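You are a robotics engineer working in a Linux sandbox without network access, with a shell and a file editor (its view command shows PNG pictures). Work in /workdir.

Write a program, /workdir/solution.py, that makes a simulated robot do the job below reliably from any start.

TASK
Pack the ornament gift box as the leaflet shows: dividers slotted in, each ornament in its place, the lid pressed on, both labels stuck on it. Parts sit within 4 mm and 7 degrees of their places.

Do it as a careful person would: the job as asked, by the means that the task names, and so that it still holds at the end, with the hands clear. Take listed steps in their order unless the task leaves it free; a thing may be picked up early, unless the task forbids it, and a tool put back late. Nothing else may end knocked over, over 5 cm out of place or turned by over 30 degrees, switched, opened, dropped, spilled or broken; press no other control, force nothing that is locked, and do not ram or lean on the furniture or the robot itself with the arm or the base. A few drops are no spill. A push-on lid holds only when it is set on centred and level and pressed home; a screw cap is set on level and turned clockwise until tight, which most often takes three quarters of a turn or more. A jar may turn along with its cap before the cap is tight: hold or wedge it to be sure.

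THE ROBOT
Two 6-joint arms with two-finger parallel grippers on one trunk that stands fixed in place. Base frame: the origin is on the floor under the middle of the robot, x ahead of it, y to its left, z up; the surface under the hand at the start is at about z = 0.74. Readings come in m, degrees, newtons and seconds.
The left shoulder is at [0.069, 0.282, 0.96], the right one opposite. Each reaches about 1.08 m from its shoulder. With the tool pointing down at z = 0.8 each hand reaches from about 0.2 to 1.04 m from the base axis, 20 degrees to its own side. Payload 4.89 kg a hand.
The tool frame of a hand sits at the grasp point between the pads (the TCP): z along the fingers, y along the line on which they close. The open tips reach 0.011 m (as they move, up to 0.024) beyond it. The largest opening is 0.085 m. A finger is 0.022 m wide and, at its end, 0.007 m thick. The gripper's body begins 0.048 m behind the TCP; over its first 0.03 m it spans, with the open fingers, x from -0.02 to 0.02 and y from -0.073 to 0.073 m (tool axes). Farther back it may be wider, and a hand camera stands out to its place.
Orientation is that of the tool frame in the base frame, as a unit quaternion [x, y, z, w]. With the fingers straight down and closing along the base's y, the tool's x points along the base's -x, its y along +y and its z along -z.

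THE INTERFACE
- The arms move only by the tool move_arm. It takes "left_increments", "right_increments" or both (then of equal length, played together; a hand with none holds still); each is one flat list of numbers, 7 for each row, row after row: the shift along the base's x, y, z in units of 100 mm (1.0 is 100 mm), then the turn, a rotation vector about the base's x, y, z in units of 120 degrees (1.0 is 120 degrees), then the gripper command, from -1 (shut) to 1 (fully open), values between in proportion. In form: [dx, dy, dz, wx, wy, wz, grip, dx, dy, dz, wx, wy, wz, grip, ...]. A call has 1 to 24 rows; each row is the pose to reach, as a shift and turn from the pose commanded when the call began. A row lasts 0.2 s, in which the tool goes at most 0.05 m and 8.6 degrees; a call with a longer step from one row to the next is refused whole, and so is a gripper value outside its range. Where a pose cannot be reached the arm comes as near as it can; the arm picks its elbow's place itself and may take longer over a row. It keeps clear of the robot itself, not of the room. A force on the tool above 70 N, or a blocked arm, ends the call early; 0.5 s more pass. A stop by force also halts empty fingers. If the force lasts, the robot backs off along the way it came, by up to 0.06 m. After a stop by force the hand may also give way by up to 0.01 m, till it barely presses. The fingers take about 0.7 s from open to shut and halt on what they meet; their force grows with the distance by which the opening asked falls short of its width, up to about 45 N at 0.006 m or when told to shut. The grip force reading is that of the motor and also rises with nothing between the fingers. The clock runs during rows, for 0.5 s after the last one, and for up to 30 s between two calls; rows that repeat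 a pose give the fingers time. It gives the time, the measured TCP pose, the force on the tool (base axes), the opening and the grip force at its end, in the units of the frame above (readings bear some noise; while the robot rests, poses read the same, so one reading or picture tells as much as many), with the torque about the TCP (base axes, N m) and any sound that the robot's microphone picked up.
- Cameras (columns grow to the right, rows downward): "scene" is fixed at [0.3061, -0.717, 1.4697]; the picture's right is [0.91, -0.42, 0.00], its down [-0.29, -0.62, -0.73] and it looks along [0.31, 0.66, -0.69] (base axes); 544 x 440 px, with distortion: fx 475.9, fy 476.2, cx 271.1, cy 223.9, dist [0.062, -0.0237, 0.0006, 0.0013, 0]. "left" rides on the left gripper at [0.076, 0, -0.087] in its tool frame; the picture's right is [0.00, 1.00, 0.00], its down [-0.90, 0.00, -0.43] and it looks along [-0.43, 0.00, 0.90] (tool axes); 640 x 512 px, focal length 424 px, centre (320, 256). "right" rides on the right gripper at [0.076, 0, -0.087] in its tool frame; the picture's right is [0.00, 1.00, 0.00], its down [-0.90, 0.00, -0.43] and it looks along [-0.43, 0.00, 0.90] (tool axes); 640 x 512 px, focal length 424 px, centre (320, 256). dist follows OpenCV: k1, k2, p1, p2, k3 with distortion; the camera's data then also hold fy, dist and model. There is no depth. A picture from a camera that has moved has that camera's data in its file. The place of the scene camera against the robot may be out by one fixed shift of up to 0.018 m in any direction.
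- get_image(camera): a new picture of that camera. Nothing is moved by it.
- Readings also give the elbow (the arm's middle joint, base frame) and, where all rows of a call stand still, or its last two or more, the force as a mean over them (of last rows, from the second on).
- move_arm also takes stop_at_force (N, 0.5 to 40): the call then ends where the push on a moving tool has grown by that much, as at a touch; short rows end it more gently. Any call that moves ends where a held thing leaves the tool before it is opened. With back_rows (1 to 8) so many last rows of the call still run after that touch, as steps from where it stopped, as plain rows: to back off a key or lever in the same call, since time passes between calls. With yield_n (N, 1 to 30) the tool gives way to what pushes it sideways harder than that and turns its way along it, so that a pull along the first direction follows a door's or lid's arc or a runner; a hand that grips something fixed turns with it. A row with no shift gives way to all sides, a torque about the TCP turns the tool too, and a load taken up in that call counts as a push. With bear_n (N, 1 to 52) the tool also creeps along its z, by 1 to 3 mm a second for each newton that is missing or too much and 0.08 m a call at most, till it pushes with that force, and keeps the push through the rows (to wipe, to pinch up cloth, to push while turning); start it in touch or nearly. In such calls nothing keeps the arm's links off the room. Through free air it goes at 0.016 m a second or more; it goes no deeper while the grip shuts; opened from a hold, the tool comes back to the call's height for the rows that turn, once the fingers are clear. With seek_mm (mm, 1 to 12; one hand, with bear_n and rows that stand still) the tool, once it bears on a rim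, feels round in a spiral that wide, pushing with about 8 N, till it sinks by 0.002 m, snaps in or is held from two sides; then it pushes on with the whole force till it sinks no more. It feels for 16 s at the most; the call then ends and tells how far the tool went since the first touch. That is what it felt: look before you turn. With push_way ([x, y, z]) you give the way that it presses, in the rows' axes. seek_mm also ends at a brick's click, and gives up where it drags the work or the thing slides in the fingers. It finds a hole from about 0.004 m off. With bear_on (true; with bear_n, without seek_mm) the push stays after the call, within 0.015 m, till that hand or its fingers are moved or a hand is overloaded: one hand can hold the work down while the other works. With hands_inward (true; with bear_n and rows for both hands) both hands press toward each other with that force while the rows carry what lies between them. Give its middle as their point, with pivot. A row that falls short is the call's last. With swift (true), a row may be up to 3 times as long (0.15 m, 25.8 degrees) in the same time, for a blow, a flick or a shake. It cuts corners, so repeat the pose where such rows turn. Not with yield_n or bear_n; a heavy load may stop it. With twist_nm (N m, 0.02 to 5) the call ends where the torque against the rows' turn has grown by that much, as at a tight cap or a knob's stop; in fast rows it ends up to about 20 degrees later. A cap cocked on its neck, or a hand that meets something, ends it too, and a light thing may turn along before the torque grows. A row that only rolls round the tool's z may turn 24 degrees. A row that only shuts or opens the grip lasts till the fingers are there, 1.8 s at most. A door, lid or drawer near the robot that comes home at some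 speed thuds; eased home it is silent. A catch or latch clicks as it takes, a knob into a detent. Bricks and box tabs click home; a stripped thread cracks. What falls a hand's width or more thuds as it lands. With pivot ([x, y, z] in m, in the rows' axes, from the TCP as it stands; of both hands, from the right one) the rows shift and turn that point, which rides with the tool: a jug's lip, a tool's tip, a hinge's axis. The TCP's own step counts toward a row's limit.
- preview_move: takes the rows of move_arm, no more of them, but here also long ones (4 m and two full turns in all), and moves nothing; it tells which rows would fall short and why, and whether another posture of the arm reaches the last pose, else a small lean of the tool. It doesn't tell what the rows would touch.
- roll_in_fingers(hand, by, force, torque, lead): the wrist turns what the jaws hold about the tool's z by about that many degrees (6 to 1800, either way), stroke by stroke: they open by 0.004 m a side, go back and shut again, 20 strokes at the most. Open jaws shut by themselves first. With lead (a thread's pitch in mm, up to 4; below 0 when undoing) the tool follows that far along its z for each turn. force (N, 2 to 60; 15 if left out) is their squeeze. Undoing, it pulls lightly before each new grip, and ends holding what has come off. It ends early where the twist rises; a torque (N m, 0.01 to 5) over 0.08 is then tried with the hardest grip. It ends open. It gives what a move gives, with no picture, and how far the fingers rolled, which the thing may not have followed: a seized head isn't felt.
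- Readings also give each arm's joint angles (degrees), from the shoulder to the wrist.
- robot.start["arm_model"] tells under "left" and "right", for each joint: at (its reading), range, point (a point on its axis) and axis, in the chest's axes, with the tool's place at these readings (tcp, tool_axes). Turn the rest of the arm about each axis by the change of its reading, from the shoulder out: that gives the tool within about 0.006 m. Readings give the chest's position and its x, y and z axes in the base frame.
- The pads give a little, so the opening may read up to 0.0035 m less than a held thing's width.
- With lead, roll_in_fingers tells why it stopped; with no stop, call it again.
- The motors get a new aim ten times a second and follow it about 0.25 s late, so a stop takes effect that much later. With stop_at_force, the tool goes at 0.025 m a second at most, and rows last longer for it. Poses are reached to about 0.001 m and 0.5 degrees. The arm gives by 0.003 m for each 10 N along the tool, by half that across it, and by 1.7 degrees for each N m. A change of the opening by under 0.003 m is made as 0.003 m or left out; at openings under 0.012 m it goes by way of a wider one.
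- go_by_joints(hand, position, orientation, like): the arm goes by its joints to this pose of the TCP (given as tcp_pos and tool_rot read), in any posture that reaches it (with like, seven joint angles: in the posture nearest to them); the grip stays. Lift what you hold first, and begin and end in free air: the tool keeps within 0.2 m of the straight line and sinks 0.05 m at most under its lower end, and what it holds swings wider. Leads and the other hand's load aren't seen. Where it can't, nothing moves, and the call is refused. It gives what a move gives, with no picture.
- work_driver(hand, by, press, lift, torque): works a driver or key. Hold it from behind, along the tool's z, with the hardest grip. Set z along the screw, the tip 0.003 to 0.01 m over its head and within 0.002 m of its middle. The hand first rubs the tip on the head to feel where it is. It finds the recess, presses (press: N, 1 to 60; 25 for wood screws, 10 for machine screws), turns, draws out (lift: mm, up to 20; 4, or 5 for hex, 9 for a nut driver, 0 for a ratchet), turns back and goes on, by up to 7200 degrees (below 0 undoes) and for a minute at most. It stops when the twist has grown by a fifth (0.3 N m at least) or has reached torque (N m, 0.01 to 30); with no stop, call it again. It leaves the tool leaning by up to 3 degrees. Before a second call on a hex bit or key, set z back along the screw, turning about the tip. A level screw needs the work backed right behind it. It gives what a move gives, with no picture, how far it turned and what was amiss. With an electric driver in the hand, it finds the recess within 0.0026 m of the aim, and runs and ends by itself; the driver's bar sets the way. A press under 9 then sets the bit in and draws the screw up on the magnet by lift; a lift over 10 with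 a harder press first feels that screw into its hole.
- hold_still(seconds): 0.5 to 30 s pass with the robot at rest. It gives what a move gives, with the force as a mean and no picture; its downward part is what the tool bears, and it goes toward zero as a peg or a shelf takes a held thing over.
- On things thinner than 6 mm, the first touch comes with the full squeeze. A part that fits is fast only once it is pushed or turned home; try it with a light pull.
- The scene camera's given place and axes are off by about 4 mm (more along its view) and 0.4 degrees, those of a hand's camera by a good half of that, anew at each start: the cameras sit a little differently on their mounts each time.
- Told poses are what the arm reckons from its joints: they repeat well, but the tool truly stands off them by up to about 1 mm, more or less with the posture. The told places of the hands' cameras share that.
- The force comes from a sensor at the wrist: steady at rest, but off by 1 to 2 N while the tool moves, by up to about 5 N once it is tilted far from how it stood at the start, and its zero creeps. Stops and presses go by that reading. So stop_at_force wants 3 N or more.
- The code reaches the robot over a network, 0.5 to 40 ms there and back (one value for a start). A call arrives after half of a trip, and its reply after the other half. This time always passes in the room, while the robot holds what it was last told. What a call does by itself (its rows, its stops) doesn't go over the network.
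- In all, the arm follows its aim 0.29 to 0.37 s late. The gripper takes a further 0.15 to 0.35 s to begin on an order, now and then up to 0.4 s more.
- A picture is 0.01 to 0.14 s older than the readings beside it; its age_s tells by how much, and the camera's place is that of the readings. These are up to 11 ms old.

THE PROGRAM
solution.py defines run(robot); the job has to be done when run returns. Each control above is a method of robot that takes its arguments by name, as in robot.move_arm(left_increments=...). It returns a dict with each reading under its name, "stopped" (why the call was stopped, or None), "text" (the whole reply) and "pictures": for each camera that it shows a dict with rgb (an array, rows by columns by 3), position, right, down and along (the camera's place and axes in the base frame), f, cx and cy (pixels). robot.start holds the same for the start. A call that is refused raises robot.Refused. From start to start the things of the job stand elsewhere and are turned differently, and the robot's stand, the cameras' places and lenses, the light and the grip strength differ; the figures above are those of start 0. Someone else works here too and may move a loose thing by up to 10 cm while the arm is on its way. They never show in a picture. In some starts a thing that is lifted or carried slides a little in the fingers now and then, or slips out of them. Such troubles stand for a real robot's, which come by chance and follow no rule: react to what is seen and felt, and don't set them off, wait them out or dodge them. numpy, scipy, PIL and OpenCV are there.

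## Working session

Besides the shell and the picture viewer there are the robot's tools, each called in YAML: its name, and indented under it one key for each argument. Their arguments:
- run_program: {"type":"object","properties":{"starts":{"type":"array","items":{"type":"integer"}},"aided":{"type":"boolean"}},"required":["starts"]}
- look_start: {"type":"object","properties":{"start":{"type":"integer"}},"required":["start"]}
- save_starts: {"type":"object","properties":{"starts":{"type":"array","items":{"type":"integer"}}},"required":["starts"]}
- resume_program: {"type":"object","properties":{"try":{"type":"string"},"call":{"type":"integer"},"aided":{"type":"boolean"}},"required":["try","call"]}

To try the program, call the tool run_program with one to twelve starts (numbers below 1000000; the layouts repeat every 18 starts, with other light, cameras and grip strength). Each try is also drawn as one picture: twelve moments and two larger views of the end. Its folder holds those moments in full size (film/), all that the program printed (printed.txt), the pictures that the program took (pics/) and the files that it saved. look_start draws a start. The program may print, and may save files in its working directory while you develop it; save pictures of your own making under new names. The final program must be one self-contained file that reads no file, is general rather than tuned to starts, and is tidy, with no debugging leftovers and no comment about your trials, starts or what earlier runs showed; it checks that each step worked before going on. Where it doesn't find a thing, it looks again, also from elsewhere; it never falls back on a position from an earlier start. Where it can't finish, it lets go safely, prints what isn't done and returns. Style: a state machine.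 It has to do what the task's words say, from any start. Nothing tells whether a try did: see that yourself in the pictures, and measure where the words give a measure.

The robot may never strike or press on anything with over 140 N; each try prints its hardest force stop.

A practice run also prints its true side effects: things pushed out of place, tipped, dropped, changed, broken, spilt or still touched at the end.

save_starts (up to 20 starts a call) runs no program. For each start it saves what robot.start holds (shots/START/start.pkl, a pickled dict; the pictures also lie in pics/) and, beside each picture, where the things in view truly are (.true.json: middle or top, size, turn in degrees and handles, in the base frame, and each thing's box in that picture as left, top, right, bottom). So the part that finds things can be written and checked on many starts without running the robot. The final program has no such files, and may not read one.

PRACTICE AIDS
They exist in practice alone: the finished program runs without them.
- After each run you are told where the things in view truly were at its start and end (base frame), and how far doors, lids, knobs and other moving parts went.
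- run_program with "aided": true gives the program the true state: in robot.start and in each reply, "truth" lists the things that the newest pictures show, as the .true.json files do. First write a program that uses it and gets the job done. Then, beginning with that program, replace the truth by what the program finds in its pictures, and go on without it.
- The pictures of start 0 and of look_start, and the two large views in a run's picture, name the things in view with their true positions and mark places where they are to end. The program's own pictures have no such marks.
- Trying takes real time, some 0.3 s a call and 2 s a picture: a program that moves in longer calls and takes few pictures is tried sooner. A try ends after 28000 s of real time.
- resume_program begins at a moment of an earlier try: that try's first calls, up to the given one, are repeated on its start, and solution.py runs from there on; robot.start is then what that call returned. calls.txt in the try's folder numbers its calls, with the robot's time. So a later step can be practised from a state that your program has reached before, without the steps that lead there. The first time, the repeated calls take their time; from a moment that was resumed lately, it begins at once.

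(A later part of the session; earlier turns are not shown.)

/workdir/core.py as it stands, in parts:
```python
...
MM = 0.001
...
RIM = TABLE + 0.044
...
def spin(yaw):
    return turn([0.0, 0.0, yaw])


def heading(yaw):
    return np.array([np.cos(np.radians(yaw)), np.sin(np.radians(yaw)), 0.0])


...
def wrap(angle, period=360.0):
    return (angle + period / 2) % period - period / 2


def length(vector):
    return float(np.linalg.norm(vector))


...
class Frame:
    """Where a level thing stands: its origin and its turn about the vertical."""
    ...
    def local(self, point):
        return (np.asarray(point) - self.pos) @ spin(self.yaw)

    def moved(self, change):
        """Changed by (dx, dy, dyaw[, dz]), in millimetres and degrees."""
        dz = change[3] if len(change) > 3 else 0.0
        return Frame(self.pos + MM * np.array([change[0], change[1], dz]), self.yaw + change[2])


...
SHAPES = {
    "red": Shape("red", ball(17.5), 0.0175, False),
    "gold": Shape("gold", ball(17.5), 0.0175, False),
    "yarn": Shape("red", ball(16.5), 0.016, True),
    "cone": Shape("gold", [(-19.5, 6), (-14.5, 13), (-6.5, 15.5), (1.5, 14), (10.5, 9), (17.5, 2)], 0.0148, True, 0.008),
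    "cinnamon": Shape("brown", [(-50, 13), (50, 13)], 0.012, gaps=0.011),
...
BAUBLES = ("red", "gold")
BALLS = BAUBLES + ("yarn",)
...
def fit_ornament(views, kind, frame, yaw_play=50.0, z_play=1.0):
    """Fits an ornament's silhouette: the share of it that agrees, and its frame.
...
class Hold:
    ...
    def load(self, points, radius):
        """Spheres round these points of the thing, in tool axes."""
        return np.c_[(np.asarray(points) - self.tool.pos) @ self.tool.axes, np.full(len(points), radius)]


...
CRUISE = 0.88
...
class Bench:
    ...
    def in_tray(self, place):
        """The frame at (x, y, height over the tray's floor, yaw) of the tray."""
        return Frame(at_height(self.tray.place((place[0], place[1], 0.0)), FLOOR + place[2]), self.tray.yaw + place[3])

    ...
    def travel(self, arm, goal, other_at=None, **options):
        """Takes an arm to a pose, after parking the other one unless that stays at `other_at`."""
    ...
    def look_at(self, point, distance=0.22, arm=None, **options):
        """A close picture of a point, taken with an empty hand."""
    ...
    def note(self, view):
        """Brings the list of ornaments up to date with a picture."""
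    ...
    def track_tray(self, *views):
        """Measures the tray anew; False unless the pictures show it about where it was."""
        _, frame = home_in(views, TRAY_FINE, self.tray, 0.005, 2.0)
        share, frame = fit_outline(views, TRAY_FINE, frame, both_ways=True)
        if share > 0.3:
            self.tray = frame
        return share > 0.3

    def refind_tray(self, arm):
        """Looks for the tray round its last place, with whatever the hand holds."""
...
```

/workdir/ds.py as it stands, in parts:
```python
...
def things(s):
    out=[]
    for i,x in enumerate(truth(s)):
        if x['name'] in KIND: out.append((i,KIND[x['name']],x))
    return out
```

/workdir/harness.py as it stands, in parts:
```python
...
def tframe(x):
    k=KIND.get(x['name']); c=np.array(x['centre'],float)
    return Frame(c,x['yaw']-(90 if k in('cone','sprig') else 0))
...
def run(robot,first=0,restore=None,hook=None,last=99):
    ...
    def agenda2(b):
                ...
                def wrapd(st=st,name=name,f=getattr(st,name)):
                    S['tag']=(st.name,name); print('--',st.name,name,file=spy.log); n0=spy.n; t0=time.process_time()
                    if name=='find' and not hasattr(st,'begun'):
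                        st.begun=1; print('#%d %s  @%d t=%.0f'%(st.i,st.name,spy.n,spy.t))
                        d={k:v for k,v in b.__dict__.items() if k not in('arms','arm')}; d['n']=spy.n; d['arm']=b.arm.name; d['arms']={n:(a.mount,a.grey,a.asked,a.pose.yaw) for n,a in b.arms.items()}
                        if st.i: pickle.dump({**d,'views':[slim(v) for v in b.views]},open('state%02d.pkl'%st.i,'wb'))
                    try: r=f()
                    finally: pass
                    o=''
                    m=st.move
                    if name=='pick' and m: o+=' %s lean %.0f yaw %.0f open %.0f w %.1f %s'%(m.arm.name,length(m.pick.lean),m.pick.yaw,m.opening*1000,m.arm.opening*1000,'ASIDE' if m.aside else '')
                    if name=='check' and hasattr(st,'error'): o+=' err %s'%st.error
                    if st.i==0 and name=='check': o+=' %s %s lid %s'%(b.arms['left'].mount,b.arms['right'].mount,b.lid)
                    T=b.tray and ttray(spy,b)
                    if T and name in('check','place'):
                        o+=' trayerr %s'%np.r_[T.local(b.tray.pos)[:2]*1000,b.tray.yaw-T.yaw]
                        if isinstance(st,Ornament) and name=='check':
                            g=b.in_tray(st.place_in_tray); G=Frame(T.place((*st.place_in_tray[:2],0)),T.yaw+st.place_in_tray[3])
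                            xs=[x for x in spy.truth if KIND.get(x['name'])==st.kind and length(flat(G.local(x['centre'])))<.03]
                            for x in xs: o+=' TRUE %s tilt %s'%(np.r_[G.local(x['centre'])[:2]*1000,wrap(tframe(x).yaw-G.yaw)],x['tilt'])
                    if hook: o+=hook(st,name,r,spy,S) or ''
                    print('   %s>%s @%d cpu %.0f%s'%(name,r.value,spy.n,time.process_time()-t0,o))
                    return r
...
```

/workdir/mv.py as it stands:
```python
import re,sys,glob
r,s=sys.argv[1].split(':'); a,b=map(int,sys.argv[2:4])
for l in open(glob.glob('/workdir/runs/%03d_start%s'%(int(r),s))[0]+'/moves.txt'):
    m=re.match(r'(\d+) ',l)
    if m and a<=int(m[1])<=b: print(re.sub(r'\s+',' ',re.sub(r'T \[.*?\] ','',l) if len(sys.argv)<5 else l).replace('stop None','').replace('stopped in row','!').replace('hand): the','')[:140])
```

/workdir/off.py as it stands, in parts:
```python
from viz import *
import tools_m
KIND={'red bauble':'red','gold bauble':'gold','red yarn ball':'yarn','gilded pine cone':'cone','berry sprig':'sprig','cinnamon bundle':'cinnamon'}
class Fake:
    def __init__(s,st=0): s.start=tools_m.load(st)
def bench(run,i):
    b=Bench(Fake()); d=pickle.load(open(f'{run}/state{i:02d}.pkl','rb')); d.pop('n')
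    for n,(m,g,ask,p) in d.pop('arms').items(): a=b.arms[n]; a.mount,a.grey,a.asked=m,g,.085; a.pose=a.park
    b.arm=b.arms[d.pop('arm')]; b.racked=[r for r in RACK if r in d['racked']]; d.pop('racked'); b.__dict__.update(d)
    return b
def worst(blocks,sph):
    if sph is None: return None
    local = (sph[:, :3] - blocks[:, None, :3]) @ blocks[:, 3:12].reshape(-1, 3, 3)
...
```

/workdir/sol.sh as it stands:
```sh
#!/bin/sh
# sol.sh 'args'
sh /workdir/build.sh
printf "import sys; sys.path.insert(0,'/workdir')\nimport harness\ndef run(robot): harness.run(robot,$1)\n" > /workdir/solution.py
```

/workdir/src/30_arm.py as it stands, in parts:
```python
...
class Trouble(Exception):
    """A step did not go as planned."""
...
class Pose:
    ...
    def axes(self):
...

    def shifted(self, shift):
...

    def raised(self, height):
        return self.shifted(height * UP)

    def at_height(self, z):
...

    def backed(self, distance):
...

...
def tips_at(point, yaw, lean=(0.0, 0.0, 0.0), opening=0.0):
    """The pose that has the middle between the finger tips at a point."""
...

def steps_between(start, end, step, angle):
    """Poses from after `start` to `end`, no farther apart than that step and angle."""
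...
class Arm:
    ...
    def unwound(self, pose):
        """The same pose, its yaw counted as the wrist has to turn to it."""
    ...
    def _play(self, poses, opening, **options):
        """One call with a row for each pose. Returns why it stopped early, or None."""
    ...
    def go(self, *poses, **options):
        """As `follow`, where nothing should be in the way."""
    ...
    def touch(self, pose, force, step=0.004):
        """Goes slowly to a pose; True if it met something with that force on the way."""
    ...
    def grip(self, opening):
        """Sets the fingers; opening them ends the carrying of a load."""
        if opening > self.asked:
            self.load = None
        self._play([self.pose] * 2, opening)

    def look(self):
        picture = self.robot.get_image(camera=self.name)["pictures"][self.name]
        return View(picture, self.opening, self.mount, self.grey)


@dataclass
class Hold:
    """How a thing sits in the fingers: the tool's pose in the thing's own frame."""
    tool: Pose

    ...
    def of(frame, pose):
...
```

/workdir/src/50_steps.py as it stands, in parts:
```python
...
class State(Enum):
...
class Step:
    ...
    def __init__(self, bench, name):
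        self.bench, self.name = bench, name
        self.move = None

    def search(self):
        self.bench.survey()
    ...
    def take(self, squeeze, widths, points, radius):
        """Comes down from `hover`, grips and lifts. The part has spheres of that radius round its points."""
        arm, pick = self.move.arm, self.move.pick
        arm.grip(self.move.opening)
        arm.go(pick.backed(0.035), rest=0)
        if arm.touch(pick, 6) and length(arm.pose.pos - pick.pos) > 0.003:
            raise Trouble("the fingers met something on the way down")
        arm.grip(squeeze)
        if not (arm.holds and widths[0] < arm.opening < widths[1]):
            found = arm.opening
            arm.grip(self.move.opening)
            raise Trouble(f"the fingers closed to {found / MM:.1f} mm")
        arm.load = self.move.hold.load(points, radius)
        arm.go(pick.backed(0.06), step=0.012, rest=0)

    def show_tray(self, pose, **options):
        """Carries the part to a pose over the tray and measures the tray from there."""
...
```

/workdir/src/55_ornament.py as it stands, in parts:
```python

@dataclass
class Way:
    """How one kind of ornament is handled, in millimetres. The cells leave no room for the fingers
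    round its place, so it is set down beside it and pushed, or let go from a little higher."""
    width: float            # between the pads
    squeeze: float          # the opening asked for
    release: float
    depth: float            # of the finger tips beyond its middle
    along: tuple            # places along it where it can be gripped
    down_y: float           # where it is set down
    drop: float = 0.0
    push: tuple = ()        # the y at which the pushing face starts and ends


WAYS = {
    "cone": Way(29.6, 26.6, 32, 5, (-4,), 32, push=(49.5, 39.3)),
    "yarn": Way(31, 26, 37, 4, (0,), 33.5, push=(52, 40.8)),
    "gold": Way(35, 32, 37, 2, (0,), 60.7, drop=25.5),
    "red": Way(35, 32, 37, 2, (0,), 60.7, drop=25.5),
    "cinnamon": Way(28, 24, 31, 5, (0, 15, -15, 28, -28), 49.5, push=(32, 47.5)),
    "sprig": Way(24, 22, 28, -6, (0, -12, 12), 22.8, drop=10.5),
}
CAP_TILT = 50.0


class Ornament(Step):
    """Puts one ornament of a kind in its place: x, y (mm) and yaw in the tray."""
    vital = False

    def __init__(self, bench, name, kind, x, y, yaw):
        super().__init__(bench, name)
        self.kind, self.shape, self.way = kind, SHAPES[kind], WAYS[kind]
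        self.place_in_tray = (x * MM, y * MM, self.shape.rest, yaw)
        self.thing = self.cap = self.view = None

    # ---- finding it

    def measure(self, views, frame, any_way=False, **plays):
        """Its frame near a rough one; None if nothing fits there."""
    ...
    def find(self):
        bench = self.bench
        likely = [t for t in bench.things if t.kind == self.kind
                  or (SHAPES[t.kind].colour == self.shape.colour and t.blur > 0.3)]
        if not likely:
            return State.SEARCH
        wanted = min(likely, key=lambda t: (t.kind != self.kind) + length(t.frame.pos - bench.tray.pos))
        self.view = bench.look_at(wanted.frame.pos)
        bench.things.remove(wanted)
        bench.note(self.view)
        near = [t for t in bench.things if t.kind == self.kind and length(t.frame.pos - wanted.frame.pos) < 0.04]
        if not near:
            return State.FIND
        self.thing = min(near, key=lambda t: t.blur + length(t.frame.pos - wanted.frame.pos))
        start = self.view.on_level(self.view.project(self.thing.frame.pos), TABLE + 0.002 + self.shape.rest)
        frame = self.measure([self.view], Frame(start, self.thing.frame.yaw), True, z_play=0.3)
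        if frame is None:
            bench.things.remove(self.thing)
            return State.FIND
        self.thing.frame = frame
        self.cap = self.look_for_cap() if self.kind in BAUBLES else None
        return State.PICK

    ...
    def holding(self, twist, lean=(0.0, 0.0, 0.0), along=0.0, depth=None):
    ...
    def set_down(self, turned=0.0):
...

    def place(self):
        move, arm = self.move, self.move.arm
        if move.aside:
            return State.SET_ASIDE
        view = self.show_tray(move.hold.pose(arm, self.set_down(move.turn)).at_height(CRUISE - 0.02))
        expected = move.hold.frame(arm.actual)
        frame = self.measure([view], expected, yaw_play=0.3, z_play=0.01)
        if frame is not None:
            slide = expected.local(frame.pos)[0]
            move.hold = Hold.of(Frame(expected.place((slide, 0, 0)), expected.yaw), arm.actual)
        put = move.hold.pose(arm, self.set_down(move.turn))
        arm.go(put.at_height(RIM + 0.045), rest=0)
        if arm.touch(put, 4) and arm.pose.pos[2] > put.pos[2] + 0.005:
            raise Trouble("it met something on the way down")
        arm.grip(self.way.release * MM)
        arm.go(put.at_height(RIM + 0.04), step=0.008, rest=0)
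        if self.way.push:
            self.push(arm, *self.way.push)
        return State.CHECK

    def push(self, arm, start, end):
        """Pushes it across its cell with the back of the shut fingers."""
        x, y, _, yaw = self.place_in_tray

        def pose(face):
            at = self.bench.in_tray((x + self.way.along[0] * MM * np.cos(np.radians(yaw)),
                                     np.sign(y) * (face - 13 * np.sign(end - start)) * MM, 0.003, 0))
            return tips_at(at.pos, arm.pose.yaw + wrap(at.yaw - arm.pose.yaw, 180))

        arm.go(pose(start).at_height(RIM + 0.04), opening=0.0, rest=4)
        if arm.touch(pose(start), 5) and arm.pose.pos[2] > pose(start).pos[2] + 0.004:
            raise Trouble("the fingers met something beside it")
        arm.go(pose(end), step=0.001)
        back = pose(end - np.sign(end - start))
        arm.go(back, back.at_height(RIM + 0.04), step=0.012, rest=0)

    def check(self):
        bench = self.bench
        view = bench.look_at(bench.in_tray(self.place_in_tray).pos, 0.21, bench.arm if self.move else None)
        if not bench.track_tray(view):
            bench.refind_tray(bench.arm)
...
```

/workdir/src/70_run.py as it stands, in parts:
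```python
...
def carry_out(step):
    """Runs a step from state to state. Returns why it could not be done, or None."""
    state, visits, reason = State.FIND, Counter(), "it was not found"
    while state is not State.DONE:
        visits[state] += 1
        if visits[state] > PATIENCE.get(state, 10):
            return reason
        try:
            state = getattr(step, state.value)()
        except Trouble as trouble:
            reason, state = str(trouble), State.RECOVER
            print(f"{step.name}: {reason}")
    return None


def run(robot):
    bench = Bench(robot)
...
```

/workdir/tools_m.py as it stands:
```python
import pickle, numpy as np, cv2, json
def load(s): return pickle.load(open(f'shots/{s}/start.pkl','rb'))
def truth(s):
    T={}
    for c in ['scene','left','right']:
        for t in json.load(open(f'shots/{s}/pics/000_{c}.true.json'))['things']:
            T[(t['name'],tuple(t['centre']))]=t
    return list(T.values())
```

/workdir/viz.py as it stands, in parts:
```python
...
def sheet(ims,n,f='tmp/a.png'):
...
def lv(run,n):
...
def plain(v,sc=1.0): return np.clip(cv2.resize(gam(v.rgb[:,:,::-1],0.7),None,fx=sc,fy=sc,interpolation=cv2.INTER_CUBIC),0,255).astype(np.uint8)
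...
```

View /workdir/tmp/a.png

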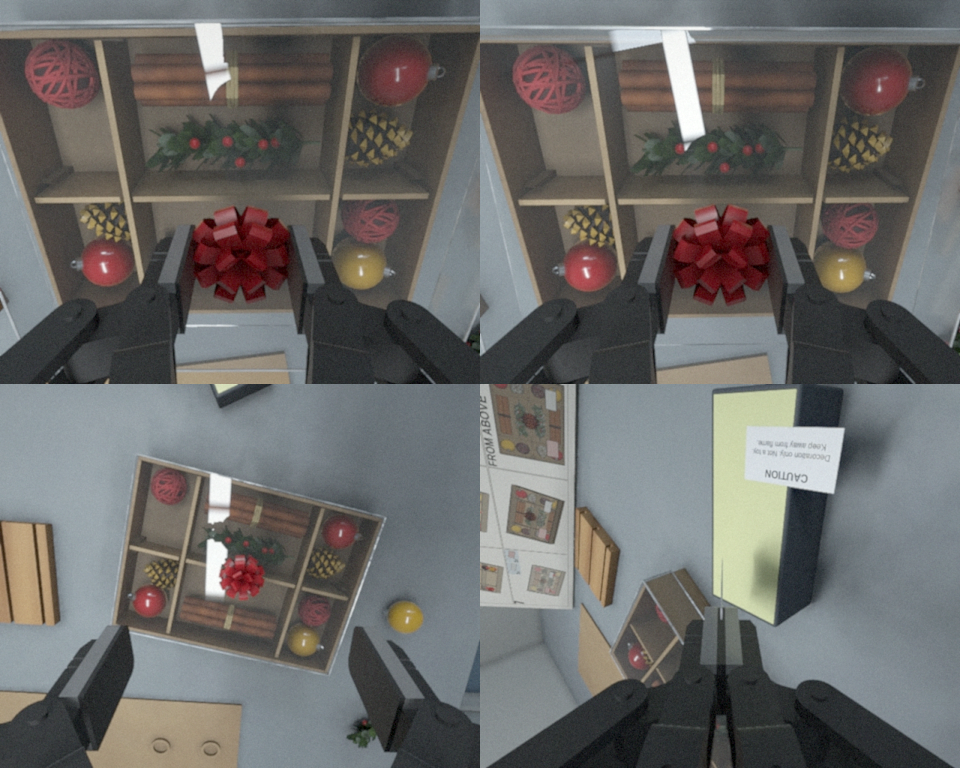

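```bash
cd /workdir && cat t_hand.py; python3 t_hand.py runs/043_start6 runs/043_start7 runs/044_start6 runs/044_start7 2>&1 | cut -c1-150 | head -60
```

```text
from off import *
import os,sys
np.set_printoptions(precision=1)
NAME={'cone':'pine','yarn':'yarn','gold':'gold','red':'red b','cinnamon':'cinn','sprig':'sprig'}
for R in sys.argv[1:]:
  b=bench(R,4); steps={s.name:s for s in agenda(b)}
  for f in sorted(os.listdir(R)):
    if not f.startswith('v0'): continue
    d=pickle.load(open(R+'/'+f,'rb')); st=steps[d['tag'][0]]
    if not isinstance(st,Ornament) or d['tag'][1] not in('place',): continue
    v=lv(R,int(f[1:5])); p=v.pose
    xs=[x for x in v.truth if KIND.get(x['name'])==st.kind and length(np.array(x['centre'])-p.pos)<.05]
    if not xs: print(f,st.kind,'not in truth'); continue
    x=xs[0]; c=np.array(x['centre']); F=Frame(p.pos-UP*(tip_reach(st.way.width*MM)-st.way.depth*MM),p.yaw)
    ty=x['yaw']-(90 if st.kind in('cone','sprig') else 0); tw=0 if abs(wrap(ty-p.yaw))<90 else 180
    e=Frame(F.pos,p.yaw+tw); e=Frame(e.place((-st.way.along[0]*MM,0,0)),e.yaw)
    o=[]
    for zp in (.01,3):
        sh,g=fit_ornament([v],st.kind,e,yaw_play=.3,z_play=zp); o.append('%.2f %s'%(sh,F.local(g.pos)*1000))
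    print(f[1:5],st.kind,'exp',F.local(e.pos)*1000,'true',F.local(c)*1000,'tilt',x['tilt'],'fit',*o)
0186 yarn exp [0. 0. 0.] true [-0.2  0.2 -1.1] tilt 36 fit 0.97 [-0.3  0.  -0. ] 0.97 [ 0.3  0.  -0.8]
0224 yarn exp [0. 0. 0.] true [-1.1  0.2 -1. ] tilt 16 fit 0.92 [-1.6  0.2 -0. ] 0.92 [-1.1  0.2 -0.7]
0922 cinnamon exp [0. 0. 0.] true [-0.9 -0.6  1.5] tilt 0 fit 0.99 [ 1.4 -0.8 -0. ] 0.99 [ 1.7 -0.8 -0.7]
0924 cinnamon exp [0. 0. 0.] true [-0.6 -0.3  1.4] tilt 0 fit 0.99 [ 1.6 -0.9  0. ] 0.99 [ 1.4 -0.9  0.6]
0963 cinnamon exp [0. 0. 0.] true [ 0.8 -0.2  1.6] tilt 0 fit 0.99 [ 2.3 -0.5 -0. ] 0.99 [ 2.3 -0.5 -0. ]
0965 cinnamon exp [0. 0. 0.] true [1.3 0.2 1.4] tilt 0 fit 0.99 [ 2.6 -0.4  0. ] 0.99 [ 2.6 -0.4  0.1]
0988 sprig exp [0. 0. 0.] true [12.9  0.2  0.4] tilt 0 fit 0.89 [14.1 -0.5 -0. ] 0.89 [14.3 -0.5 -0.5]
0163 yarn exp [0. 0. 0.] true [-0.  -0.4 -0.8] tilt 16 fit 0.97 [-1.2 -0.3 -0. ] 0.97 [-0.8 -0.3 -0.5]
0184 yarn exp [0. 0. 0.] true [-0.1 -0.1 -1.4] tilt 17 fit 0.94 [-1.8 -0.2 -0. ] 0.94 [-1.3 -0.2 -0.8]
0207 gold exp [0. 0. 0.] true [-1.3 -0.5 -0.1] tilt 49 fit 0.69 [-1.6 -0.5 -0. ] 0.65 [ 3.4 -0.4 -6.5]
0780 cinnamon exp [0. 0. 0.] true [-0.3  0.   1.4] tilt 0 fit 0.99 [ 0.5  0.1 -0. ] 0.99 [ 0.8  0.1 -0.6]
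0782 cinnamon exp [0. 0. 0.] true [-0.3 -0.9  1. ] tilt 0 fit 0.97 [0.5 0.1 0. ] 0.99 [-0.1  0.1  1.6]
0805 cinnamon exp [0. 0. 0.] true [27.9 -0.5  1.1] tilt 0 fit 0.99 [29.   0.2  0. ] 0.96 [26.7  0.2  4. ]
0857 sprig exp [0. 0. 0.] true [-0.5  0.8  8.5] tilt 0 fit 0.82 [ 8.7 -2.1  0. ] 0.85 [ 7.8 -2.1  1.5]
0874 sprig exp [0. 0. 0.] true [-1.1  0.1  7.6] tilt 1 fit 0.81 [ 4.8 -2.6  0. ] 0.86 [ 3.4 -2.8  2.3]
0137 cone exp [-4.  0.  0.] true [-4.1 -0.1 -0.8] tilt 90 fit 1.00 [-5.4 -0.3  0. ] 1.00 [-6.8 -0.4  2.1]
0158 cone exp [4. 0. 0.] true [ 4.1 -0.2 -1.6] tilt 90 fit 0.77 [ 9.1  0.1 -0. ] 0.76 [ 29.    0.4 -26.7]
0179 yarn exp [0. 0. 0.] true [-1.1  0.4  0.1] tilt 128 fit 0.97 [-1.   0.2 -0. ] 1.00 [-0.8  0.3 -0.3]
0232 gold exp [0. 0. 0.] true [-1.5  0.8  0.4] tilt 50 fit 0.59 [-1.9 -1.3 -0. ] 0.53 [  5.6  -1.3 -10.8]
0250 gold exp [0. 0. 0.] true [-2.3 -0.1  0.2] tilt 50 fit 0.59 [-1.6  0.1 -0. ] 0.60 [ 2.   0.1 -5.4]
0255 gold exp [0. 0. 0.] true [-2.1  0.1  0.5] tilt 50 fit 0.65 [-1.6 -0.  -0. ] 0.64 [ 1.7  0.1 -4.9]
0260 gold exp [0. 0. 0.] true [-1.9 -0.   0.3] tilt 49 fit 0.59 [-1.5  0.1 -0. ] 0.64 [ 2.   0.1 -5.2]
0265 gold exp [0. 0. 0.] true [-1.7 -0.4  0.4] tilt 49 fit 0.71 [-1.4  0.3 -0. ] 0.70 [ 2.2  0.2 -5.3]
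0270 gold exp [0. 0. 0.] true [-1.9 -0.3  0.1] tilt 49 fit 0.68 [-1.6  0.2 -0. ] 0.66 [ 1.9  0.2 -5.2]
0275 gold exp [0. 0. 0.] true [-2.2  0.   0.6] tilt 47 fit 0.71 [-1.9  0.1 -0. ] 0.73 [ 1.7  0.1 -5.4]
0294 red exp [0. 0. 0.] true [-0.5  0.1  0.1] tilt 51 fit 0.72 [ 0.8 -1.6 -0. ] 0.70 [ 3.8 -1.5 -4.2]
0312 red exp [0. 0. 0.] true [-0.8 -0.2  1.3] tilt 50 fit 0.75 [ 0.1  0.3 -0. ] 0.73 [ 2.9  0.4 -4. ]
0329 cinnamon exp [0. 0. 0.] true [ 0.6 -0.2  0.6] tilt 0 fit 0.93 [ 1.4 -0.7 -0. ] 0.93 [ 2.  -0.7 -1.5]
0331 cinnamon exp [0. 0. 0.] true [-0.2 -0.1 -0.3] tilt 0 fit 0.93 [ 1.7 -0.7 -0. ] 0.93 [ 2.  -0.7 -0.8]
0372 cinnamon exp [0. 0. 0.] true [-1.   0.1  0. ] tilt 120 fit 0.99 [-0.3 -0.7 -0. ] 0.99 [ 0.2 -0.7 -1.3]
0374 cinnamon exp [0. 0. 0.] true [-0.6 -0.4 -0.1] tilt 120 fit 0.95 [ 0.4 -0.4  0. ] 0.99 [-0.9 -0.4  4.4]
0397 sprig exp [0. 0. 0.] true [ 0.6 -0.3  0.1] tilt 0 fit 0.82 [ 0.2 -0.7 -0. ] 0.83 [ 0.5 -0.7 -0.6]
0136 cone exp [-4.  0.  0.] true [-4.2  0.1 -0.2] tilt 90 fit 0.93 [-6.  -0.3  0. ] 0.93 [-6.9 -0.2  1.2]
0159 cone exp [4. 0. 0.] true [ 4.   0.2 -3.8] tilt 90 fit 0.64 [0.9 0.1 0. ] 0.73 [-3.8  0.   6.7]
0218 yarn exp [0. 0. 0.] true [-0.9  0.2 -0.5] tilt 152 fit 1.00 [-1.7  0.5 -0. ] 1.00 [-1.5  0.5 -0.3]
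0328 gold exp [0. 0. 0.] true [-1.3 -0.4  0.6] tilt 49 fit 0.67 [-1.8 -0.4 -0. ] 0.67 [ 2.  -0.6 -4.7]
0345 gold exp [0. 0. 0.] true [-0.7  0.3  0.3] tilt 50 fit 0.76 [-0.4 -0.2 -0. ] 0.74 [ 4.3 -0.3 -6.4]
0362 red exp [0. 0. 0.] true [-0.  -0.1  0. ] tilt 50 fit 0.71 [-0.7  0.2 -0. ] 0.68 [ 2.   0.3 -3.6]
0379 red exp [0. 0. 0.] true [-2.5  0.6  1.3] tilt 51 fit 0.79 [-0.8 -0.2 -0. ] 0.73 [ 3.5 -0.2 -5.9]
0412 cinnamon exp [0. 0. 0.] true [ 0.  -0.1  0. ] tilt 0 fit 0.99 [-0.5  0.1 -0. ] 0.99 [ 0.4  0.1 -2. ]
0414 cinnamon exp [0. 0. 0.] true [-0.3 -0.3 -0.1] tilt 0 fit 0.97 [-0.5  0.2 -0. ] 0.97 [-0.1  0.2 -0.9]
0437 cinnamon exp [0. 0. 0.] true [27.1 -0.  -0.5] tilt 0 fit 0.99 [27.6 -0.   0. ] 0.99 [26.2  0.   2.5]
0569 sprig exp [0. 0. 0.] true [ 1.1 -1.1  2.7] tilt 80 fit 0.67 [ 4.3  0.3 -0. ] 0.65 [4.1 0.4 0.3]
```

```bash
cd /workdir && python3 - <<'E'
import re
def sub(f,a,b,n=1):
    s=open(f).read(); assert s.count(a)>=1,(f,a[:60]); open(f,'w').write(s.replace(a,b,n))
sub('src/30_arm.py','''        if opening > self.asked:
            self.load = None
        self._play([self.pose] * 2, opening)
''','''        if opening > self.asked:
            self.load = None
        self._play([self.pose] * 2, opening)

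    def squeeze(self, opening):
        """Closes the fingers on something and waits until they have come to rest."""
        pose = self.pose
        for _ in range(6):
            before = self.opening
            if not self._play(steps_between(self.pose, pose, 0.004, 5)[:20] + [pose], opening) \\
                    and abs(self.opening - before) < 0.0004:
                return
''')
sub('src/50_steps.py','        arm.grip(squeeze)\n','        arm.squeeze(squeeze)\n')
f='src/55_ornament.py'
s=open(f).read()
a=s.index('@dataclass\nclass Way'); b=s.index('CAP_TILT = 50.0')
s=s[:a]+'''@dataclass
class Push:
    """A push across a cell, in millimetres: with the back of the shut fingers, or with one pad of the open hand."""
    start: float            # y of the pushing face
    end: float
    height: float = 3.0     # of the finger tip over the tray's floor
    opening: float = 0.0
    lean: float = 0.0


@dataclass
class Way:
    """How one kind of ornament is handled, in millimetres. The cells leave no room for the fingers
    round its place, so it is set down beside it and pushed, or let go from a little higher."""
    width: float            # between the pads
    squeeze: float          # the opening asked for
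    release: float
    depth: float            # of the finger tips beyond its middle
    along: tuple            # places along it where it can be gripped
    down_y: float           # where it is set down
    drop: float = 0.0
    push: Push = None


WAYS = {
    "cone": Way(29.6, 26.6, 32, 5, (-4,), 32, push=Push(49.5, 39.3)),
    "yarn": Way(31, 23, 37, 4, (0,), 33.5, push=Push(52, 40.8)),
    "gold": Way(35, 32, 37, 2, (0,), 60.7, drop=25.5),
    "red": Way(35, 32, 37, 2, (0,), 60.7, drop=25.5),
    "cinnamon": Way(28, 24, 31, 5, (0, 15, -15, 28, -28), 49.5, push=Push(32, 50)),
    "sprig": Way(25, 22, 31.5, 1, (0, -12, 12), 29.8, drop=4, push=Push(45, 34.7, 21, 65, 12)),
}
'''+s[b:]
s=s.replace('''        self.thing = self.cap = self.view = None
''','''        self.thing = self.cap = self.view = None
        self.lying = None       # where it is thought to lie in its cell
        self.pushed_to = None
''')
s=s.replace('''        self.view = bench.look_at(wanted.frame.pos)
        bench.things.remove(wanted)
''','''        bench.things.remove(wanted)
        self.view = bench.look_at(wanted.frame.pos)
''')
a=s.index('    def place(self):')
s=s[:a]+'''    def place(self):
        move, arm = self.move, self.move.arm
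        if move.aside:
            return State.SET_ASIDE
        view = self.show_tray(move.hold.pose(arm, self.set_down(move.turn)).at_height(CRUISE - 0.02))
        expected = move.hold.frame(arm.actual)
        share, frame = fit_ornament([view], self.kind, expected, yaw_play=0.3, z_play=0.01)
        slide = expected.local(frame.pos)[0]
        if (share > 0.55) if self.kind in BAUBLES else (share > 0.85 and abs(slide) > 0.0025):
            move.hold = Hold.of(Frame(expected.place((slide, 0, 0)), expected.yaw), arm.actual)
        put = move.hold.pose(arm, self.set_down(move.turn))
        arm.go(put.at_height(RIM + 0.045), rest=0)
        return self.lower(put)

    def lower(self, put):
        """Sets it down in its cell and draws the hand out."""
        arm = self.move.arm
        if arm.touch(put, 4) and arm.pose.pos[2] > put.pos[2] + 0.005:
            raise Trouble("it met something on the way down")
        arm.grip(self.way.release * MM)
        arm.go(put.at_height(RIM + 0.04), step=0.008, rest=0)
        self.lying, self.pushed_to = self.set_down().moved((0, 0, 0, -self.way.drop)), None
        return State.CHECK

    # ---- bringing it to its exact place

    def error(self):
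        """How far it lies from its place: along the cell and outward (mm), and turned (degrees)."""
        goal = self.bench.in_tray(self.place_in_tray)
        along, across, _ = (self.lying.pos - goal.pos) @ spin(self.bench.tray.yaw) / MM
        turned = 0.0 if self.kind in BALLS else wrap(self.lying.yaw - goal.yaw)
        return along, across * np.sign(self.place_in_tray[1]), turned

    def check(self):
        bench = self.bench
        if self.lying is None:
            return State.FIND
        view = bench.look_at(self.lying.pos, 0.21, self.move.arm)
        before = bench.tray
        if not bench.track_tray(view):
            bench.refind_tray(bench.arm)
            self.lying = Frame(bench.tray.place(before.local(self.lying.pos)), self.lying.yaw + bench.tray.yaw - before.yaw)
            return State.CHECK
        bench.note(view)
        frame = self.measure([view], self.lying, z_play=0.01)
        if frame is None or length(frame.pos - self.lying.pos) > 0.02:
            self.lying = None
            return State.FIND
        self.lying = frame
        bench.things = [t for t in bench.things if SHAPES[t.kind].colour != self.shape.colour
                        or (np.abs(frame.local(t.frame.pos)) > self.shape.half)[:2].any()]
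        along, across, turned = self.error()
        if self.way.push and (self.is_short() or self.is_off_line()):
            return State.CORRECT
        bench.packed.append((self.kind, self.place_in_tray))
        if np.hypot(along, across) > 4.5 or abs(turned) > 7:
            self.flaw = f"it lies {np.hypot(along, across):.0f} mm and {abs(turned):.0f} degrees off its place"
        return State.DONE

    def is_short(self):
        push = self.way.push
        return self.error()[1] * np.sign(push.start - push.end) > 1.8

    def is_off_line(self):
        """Whether a push would not do, and there is still room for the fingers round it."""
        along, across, turned = self.error()
        near_set_down = abs(across + abs(self.place_in_tray[1]) / MM - self.way.down_y) < 3
        return near_set_down and (abs(along) > 2.2 or abs(turned) > 6)

    def correct(self):
        return self.shift() if self.is_off_line() else self.push()

    def shift(self):
        """Takes it again where it lies and sets it down in line with its place."""
        move, arm = self.move, self.move.arm
        along, _, turned = self.error()
        move.hold = self.holding(round(move.hold.tool.yaw / 180) * 180, along=min(self.way.along, key=abs))
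        put = move.hold.pose(arm, self.set_down(move.turn))
        pick = replace(put, yaw=put.yaw + turned).shifted(along * MM * heading(self.bench.tray.yaw))
        self.bench.travel(arm, pick.at_height(RIM + 0.04), opening=self.way.release * MM, rest=3)
        if arm.touch(pick, 5) and arm.pose.pos[2] > pick.pos[2] + 0.004:
            raise Trouble("the fingers met something beside it")
        arm.squeeze(self.way.squeeze * MM)
        arm.go(pick.raised(0.003), put.raised(0.003), step=0.002)
        return self.lower(put)

    def push(self):
        """Pushes it across its cell; a further push goes as much farther as is still missing."""
        arm, push = self.move.arm, self.way.push
        x, y, _, yaw = self.place_in_tray
        direction, across = np.sign(push.end - push.start), self.error()[1]
        end = push.end if self.pushed_to is None else self.pushed_to - across
        start = push.start if push.opening else end + across - 3 * direction
        outward = np.sign(y) * heading(self.bench.tray.yaw + 90)

        def pose(face):
            at = self.bench.in_tray((x + self.way.along[0] * MM * np.cos(np.radians(yaw)),
                                     np.sign(y) * face * MM, push.height * MM, 0))
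            down = self.move.hold.tool.yaw + self.set_down(self.move.turn).yaw
            hand = arm.unwound(tips_at(at.pos, down, push.lean * direction * outward, push.opening * MM))
            sideways = hand.axes[:, 1] * np.sign(hand.axes[:, 1] @ outward) * direction
            return hand.shifted(sideways * MM * (push.opening / 2 if push.opening else -13))

        self.bench.travel(arm, pose(start).backed(0.045), opening=push.opening * MM, rest=4)
        if arm.touch(pose(start), 5) and arm.pose.pos[2] > pose(start).pos[2] + 0.004:
            raise Trouble("the fingers met something beside it")
        arm.go(pose(end), step=0.001)
        arm.go(pose(end - direction), pose(end - direction).backed(0.05), step=0.012, rest=0)
        self.lying, self.pushed_to = self.lying.moved((*(-across * outward[:2]), 0)), end
        return State.CHECK
'''
open(f,'w').write(s)
sub('src/50_steps.py','''        self.move = None
''','''        self.move = None
        self.flaw = None    # what is amiss with it although it is over
''')
sub('src/70_run.py','''    return None


def run''','''    return step.flaw


def run''')
sub('harness.py',"if name=='check' and hasattr(st,'error'): o+=' err %s'%st.error","if name=='check' and getattr(st,'lying',None): o+=' err %s'%np.array(st.error())")
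sub('harness.py',"G=Frame(T.place((*st.place_in_tray[:2],0)),T.yaw+st.place_in_tray[3])","G=Frame(T.place((*st.place_in_tray[:2],0)),T.yaw+st.place_in_tray[3]); sg=np.array([1,np.sign(st.place_in_tray[1])])")
sub('harness.py',"np.r_[G.local(x['centre'])[:2]*1000,wrap(tframe(x).yaw-G.yaw)]","np.r_[((x['centre']-G.pos)@spin(T.yaw))[:2]*1000*sg,0 if st.kind in BALLS else wrap(tframe(x).yaw-G.yaw,180 if st.kind=='cinnamon' else 360)]")
E
sh sol.sh "first=14,last=15,restore='/workdir/runs/044_start7/state14.pkl'"; python3 -c "import core"
```

```text
(no output)
```

resume_program:
  try: "044_start7"
  call: 453
  aided: true

```text
start 7: the program ran to its end; ended at 979 s after 69 calls; force stops 0; side effects: none; picture: runs/048_start7/film.png
truly, at the start (base frame, m): large kraft tray middle [0.67, 0.025, 0.762], turned -90.0 degrees; long divider middle [0.794, 0.014, 0.764], turned -95.0 degrees; short divider middle [0.828, 0.011, 0.764], turned -95.0 degrees; short divider middle [0.862, 0.009, 0.764], turned -95.0 degrees; red bauble middle [0.493, 0.402, 0.76], turned -143.0 degrees; red bauble middle [0.663, 0.25, 0.766], turned -90.0 degrees; gold bauble middle [0.409, 0.154, 0.76], turned -32.0 degrees; gold bauble middle [0.643, 0.189, 0.764], turned -60.0 degrees; red yarn ball middle [0.824, 0.358, 0.76], turned 122.0 degrees; red yarn ball middle [0.831, 0.427, 0.76], turned 52.0 degrees; gilded pine cone middle [0.723, 0.37, 0.759], turned 180.0 degrees; gilded pine cone middle [0.723, 0.25, 0.759], turned 0.0 degrees; berry sprig middle [0.527, 0.071, 0.754], turned 9.0 degrees; cinnamon bundle middle [0.737, 0.506, 0.752], turned 39.0 degrees; berry sprig middle [0.817, 0.24, 0.758], turned 97.0 degrees; cinnamon bundle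 middle [0.994, 0.297, 0.752], turned 141.0 degrees
truly, at the end (base frame, m): large kraft tray middle [0.67, 0.025, 0.762], turned -90.0 degrees; long divider middle [0.67, 0.025, 0.762], turned -90.0 degrees; short divider middle [0.67, 0.083, 0.762], turned 179.0 degrees; short divider middle [0.669, -0.033, 0.762], turned 179.0 degrees; red bauble middle [0.725, -0.061, 0.763], turned -32.0 degrees; red bauble middle [0.61, 0.111, 0.763], turned -172.0 degrees; gold bauble middle [0.609, -0.06, 0.763], turned 84.0 degrees; gold bauble middle [0.732, 0.113, 0.763], turned 166.0 degrees; red yarn ball middle [0.695, 0.109, 0.76], turned 135.0 degrees; red yarn ball middle [0.789, 0.447, 0.756], turned -68.0 degrees; gilded pine cone middle [0.693, -0.061, 0.76], turned 0.0 degrees; gilded pine cone middle [0.644, 0.108, 0.76], turned -179.0 degrees; berry sprig middle [0.649, 0.026, 0.758], turned 179.0 degrees; cinnamon bundle middle [0.735, 0.026, 0.756], turned -91.0 degrees; berry sprig middle [0.692, 0.027, 0.758], turned 0.0 degrees; cinnamon bundle middle [0.607, 0.025, 0.756], turned 90.0 degrees
The box is packed.
calls 522 pics 15 t 979.0
```

```bash
cd /workdir && python3 lg.py 048 | cut -c1-900
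```

```text
===== 048_start7

#14 1berry sprig  @453: pk @463 left yaw -82 open 44 w 24.4; check>correct @475 err [2.9 7 -1.2] TRUE [3 6.3 -1 ] tilt 0; correct>check @483; check>correct @485 err [0.4 8.4 -1 ] TRUE [1 9.3 -1 ] tilt 0; correct>check @489; ok @491 err [0.3 -1.2 -0.8] TRUE [1 -0.7 -1 ] tilt 0;
#15 2berry sprig  @491: pk @501 left yaw 7 open 44 w 25.6; check>check @513 err [-0 8.1 0 ] TRUE [2 7.3 -1 ] tilt 0; check>correct @515 err [2 7.8 -1 ] TRUE [2 7.3 -1 ] tilt 0; correct>check @519; ok @521 err [2 -0.1 -1 ] TRUE [2 0.3 0 ] tilt 0;The box is packed.;calls 522 pics 15 t 979.0;
```

```bash
cd /workdir && cat > tr.py <<'E'
# tr.py run:start kind [a b] : truth of a kind in the tray frame over the views
from off import *
import sys,os
np.set_printoptions(precision=1)
r,s=sys.argv[1].split(':'); R='runs/%03d_start%s'%(int(r),s); a,b=(map(int,sys.argv[3:5]) if len(sys.argv)>3 else (0,9999)); last=None
for f in sorted(os.listdir(R)):
    if not f.startswith('v0') and not f.startswith('v1') or not a<=int(f[1:5])<=b: continue
    d=pickle.load(open(R+'/'+f,'rb')); t=[x for x in d['truth'] or [] if 'kraft tray' in x['name']]
    if not t or not d['tray']: continue
    T=Frame(at_height(t[0]['centre'],FLOOR),d['tray'][1]+wrap(t[0]['yaw']-d['tray'][1],180))
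    o=' '.join('%s y%.0f t%s'%(T.local(x['centre'])*1000,wrap(x['yaw']-T.yaw),x['tilt']) for x in d['truth'] if sys.argv[2] in x['name'])
    if o!=last: print(f[1:5],d['tag'][1],o)
    last=o
E
python3 tr.py 044:7 cinn 440 460; python3 tr.py 048:7 cinn; python3 mv.py 048:7 466 490
```

```text
0447 check [  1. -58.  12.] y-179 t0 [-1. 57. 12.] y-1 t0
0455 find [  1. -58.  12.] y-179 t0 [-1. 57. 12.] y-1 t0
0475 check [  1. -58.  12.] y-180 t0 [ 0. 62. 12.] y0 t0
0485 check [  1. -57.  12.] y-180 t0 [-0. 63. 12.] y0 t0
0509 check [  1. -65.  12.] y179 t0 [ 0. 63. 12.] y0 t0
467 l t876 [639.3 -23.8 860. ] F [ 0.3 -0.3 -0.8] w 24.4 rows 4  
469 l t878 [640.1 26.1 860. ] F [ 0.3 -0.5 -0.1] w 24.4 rows 3  
470 l t879 [640.1 26.1 829.5] F [ 0.5 -0.3 -0.5] w 24.4 rows 1  
471 l t883 [640.4 26.2 786.4] F [ 0.4 -0.6 1.3] w 24.4 rows 12 stop 4 ! 12 (left  force on the tool changed 
472 l t884 [640.2 26.2 786.3] F [ 0.2 -0.1 0.1] w 31.6 rows 2  
473 l t886 [639. 26. 824.1] F [ 0.3 -0.5 -0.6] w 31.6 rows 5  
474 l t888 [640.9 50.4 858.7] F [ 0.1 0.8 -0.7] w 85.2 rows 8  
476 l t891 [640.6 28.3 824.4] F [ 0.5 -0.7 0.4] w 31.6 rows 9  
477 l t894 [640.8 28.6 786.1] F [ 0.3 -0.7 0.5] w 31.6 rows 10 stop 5 ! 10 (left  force on the tool changed 
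478 l t895 [640.9 28.5 786.6] F [ 0.5 -0.6 1.2] w 24.0 rows 2  
479 l t896 [640.9 28.6 786.6] F [ 0.4 -0.3 1.3] w 24.0 rows 2  
480 l t898 [640.6 26. 787.4] F [ 0. -0.4 0. ] w 24.0 rows 4  
481 l t899 [640.7 26.1 786.6] F [-0.3 -0.6 0.4] w 24.0 rows 1 stop 4 ! 1 (left  force on the tool changed 
482 l t900 [640.7 26.1 786.6] F [-0.3 -0.3 0.2] w 31.6 rows 2  
483 l t902 [640.9 25.8 824.2] F [ 0.2 -0.4 0. ] w 31.6 rows 5  
484 l t904 [643.1 50.3 858.3] F [-0.1 0.3 -0.5] w 85.2 rows 8  
486 l t908 [645.6 26.4 833.3] F [ 0.4 -0.4 -0.8] w 65.2 rows 11  
487 l t911 [655.3 25.4 789. ] F [ 0.7 -0.4 -0.1] w 65.2 rows 12 stop 5 
488 l t914 [665.3 25.8 788.7] F [ 0.9 -0.4 -0.7] w 65.2 rows 12  
489 l t916 [654.7 25.7 837.5] F [ 0.3 -0.5 -0.2] w 65.2 rows 6  
490 l t918 [652.4 50.8 858.5] F [-0.1 0. -0.8] w 85.2 rows 8  
```

```bash
cd /workdir && python3 mv.py 048:7 501 521; python3 tr.py 048:7 sprig; python3 - <<'E'
from viz import *
R='runs/048_start7'
sheet([plain(lv(R,n),0.8) for n in (475,509,515,521)],2)
E
```

```text
501 l t936 [818.7 240.3 840. ] F [ 0.2 -0.6 -0.6] w 25.6 rows 6  
502 l t940 [701.7 25.1 859.7] F [ 0.4 -0.4 0.1] w 25.6 rows 17  
504 l t941 [701.8 25. 829. ] F [ 0.7 -0.9 -0.4] w 25.6 rows 1  
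505 l t944 [702. 24.8 786.5] F [ 0.5 -0.7 0.1] w 25.6 rows 12 stop 4 ! 12 (left  force on the tool changed 
506 l t946 [701.6 24.9 786.6] F [ 0.7 -0.8 -0.1] w 31.6 rows 2  
507 l t947 [701.3 25.1 823.7] F [ 0.1 -0.7 -0.4] w 31.6 rows 5  
508 l t950 [700. -0.2 858.2] F [ 0.9 -1.4 -0.4] w 85.2 rows 8  
510 l t952 [ 672.5 61.6 1031.2] F [ 0.3 -1.2 -0.4] w 85.2 rows 8  
512 l t956 [ 703.5 41.9 1031.9] F [ 0.5 -0.9 -0.6] w 85.2 rows 13  
514 l t960 [677.3 13.9 858.5] F [ 1. -1.3 -0.4] w 85.2 rows 8  
516 l t964 [695.9 24.9 833.2] F [-0.5 0.1 -0.4] w 65.2 rows 17  
517 l t967 [686.6 24.8 788.8] F [ 0. -0.3 0.3] w 65.2 rows 12 stop 5 
518 l t970 [676.5 25.5 788.9] F [ 0.1 -0.7 0.2] w 65.2 rows 12  
519 l t972 [687.5 25.2 838.4] F [-0.1 -0.6 -0.2] w 65.2 rows 6  
520 l t975 [690.1 2.9 858.6] F [ 0.8 -1.7 0.3] w 85.2 rows 8  
0455 find [ 46. 141.  10.] y-81 t0 [ 215. -150.   14.] y7 t0
0466 place [ 3. 28. 91.] y89 t0 [ 215. -150.   14.] y7 t0
0468 place [-47.  29.  91.] y89 t0 [ 215. -150.   14.] y7 t0
0475 check [ 3. 28. 14.] y89 t0 [ 215. -148.   14.] y7 t0
0485 check [ 1. 31. 14.] y89 t0 [ 215. -147.   14.] y7 t0
0491 check [ 1. 21. 14.] y89 t0 [ 215. -147.   14.] y7 t0
0503 place [ 1. 21. 14.] y89 t0 [  1. -30.  93.] y-91 t1
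0509 check [ 1. 21. 14.] y89 t0 [  2. -29.  14.] y-91 t0
0521 check [ 1. 21. 14.] y89 t0 [  2. -22.  14.] y-90 t0
```

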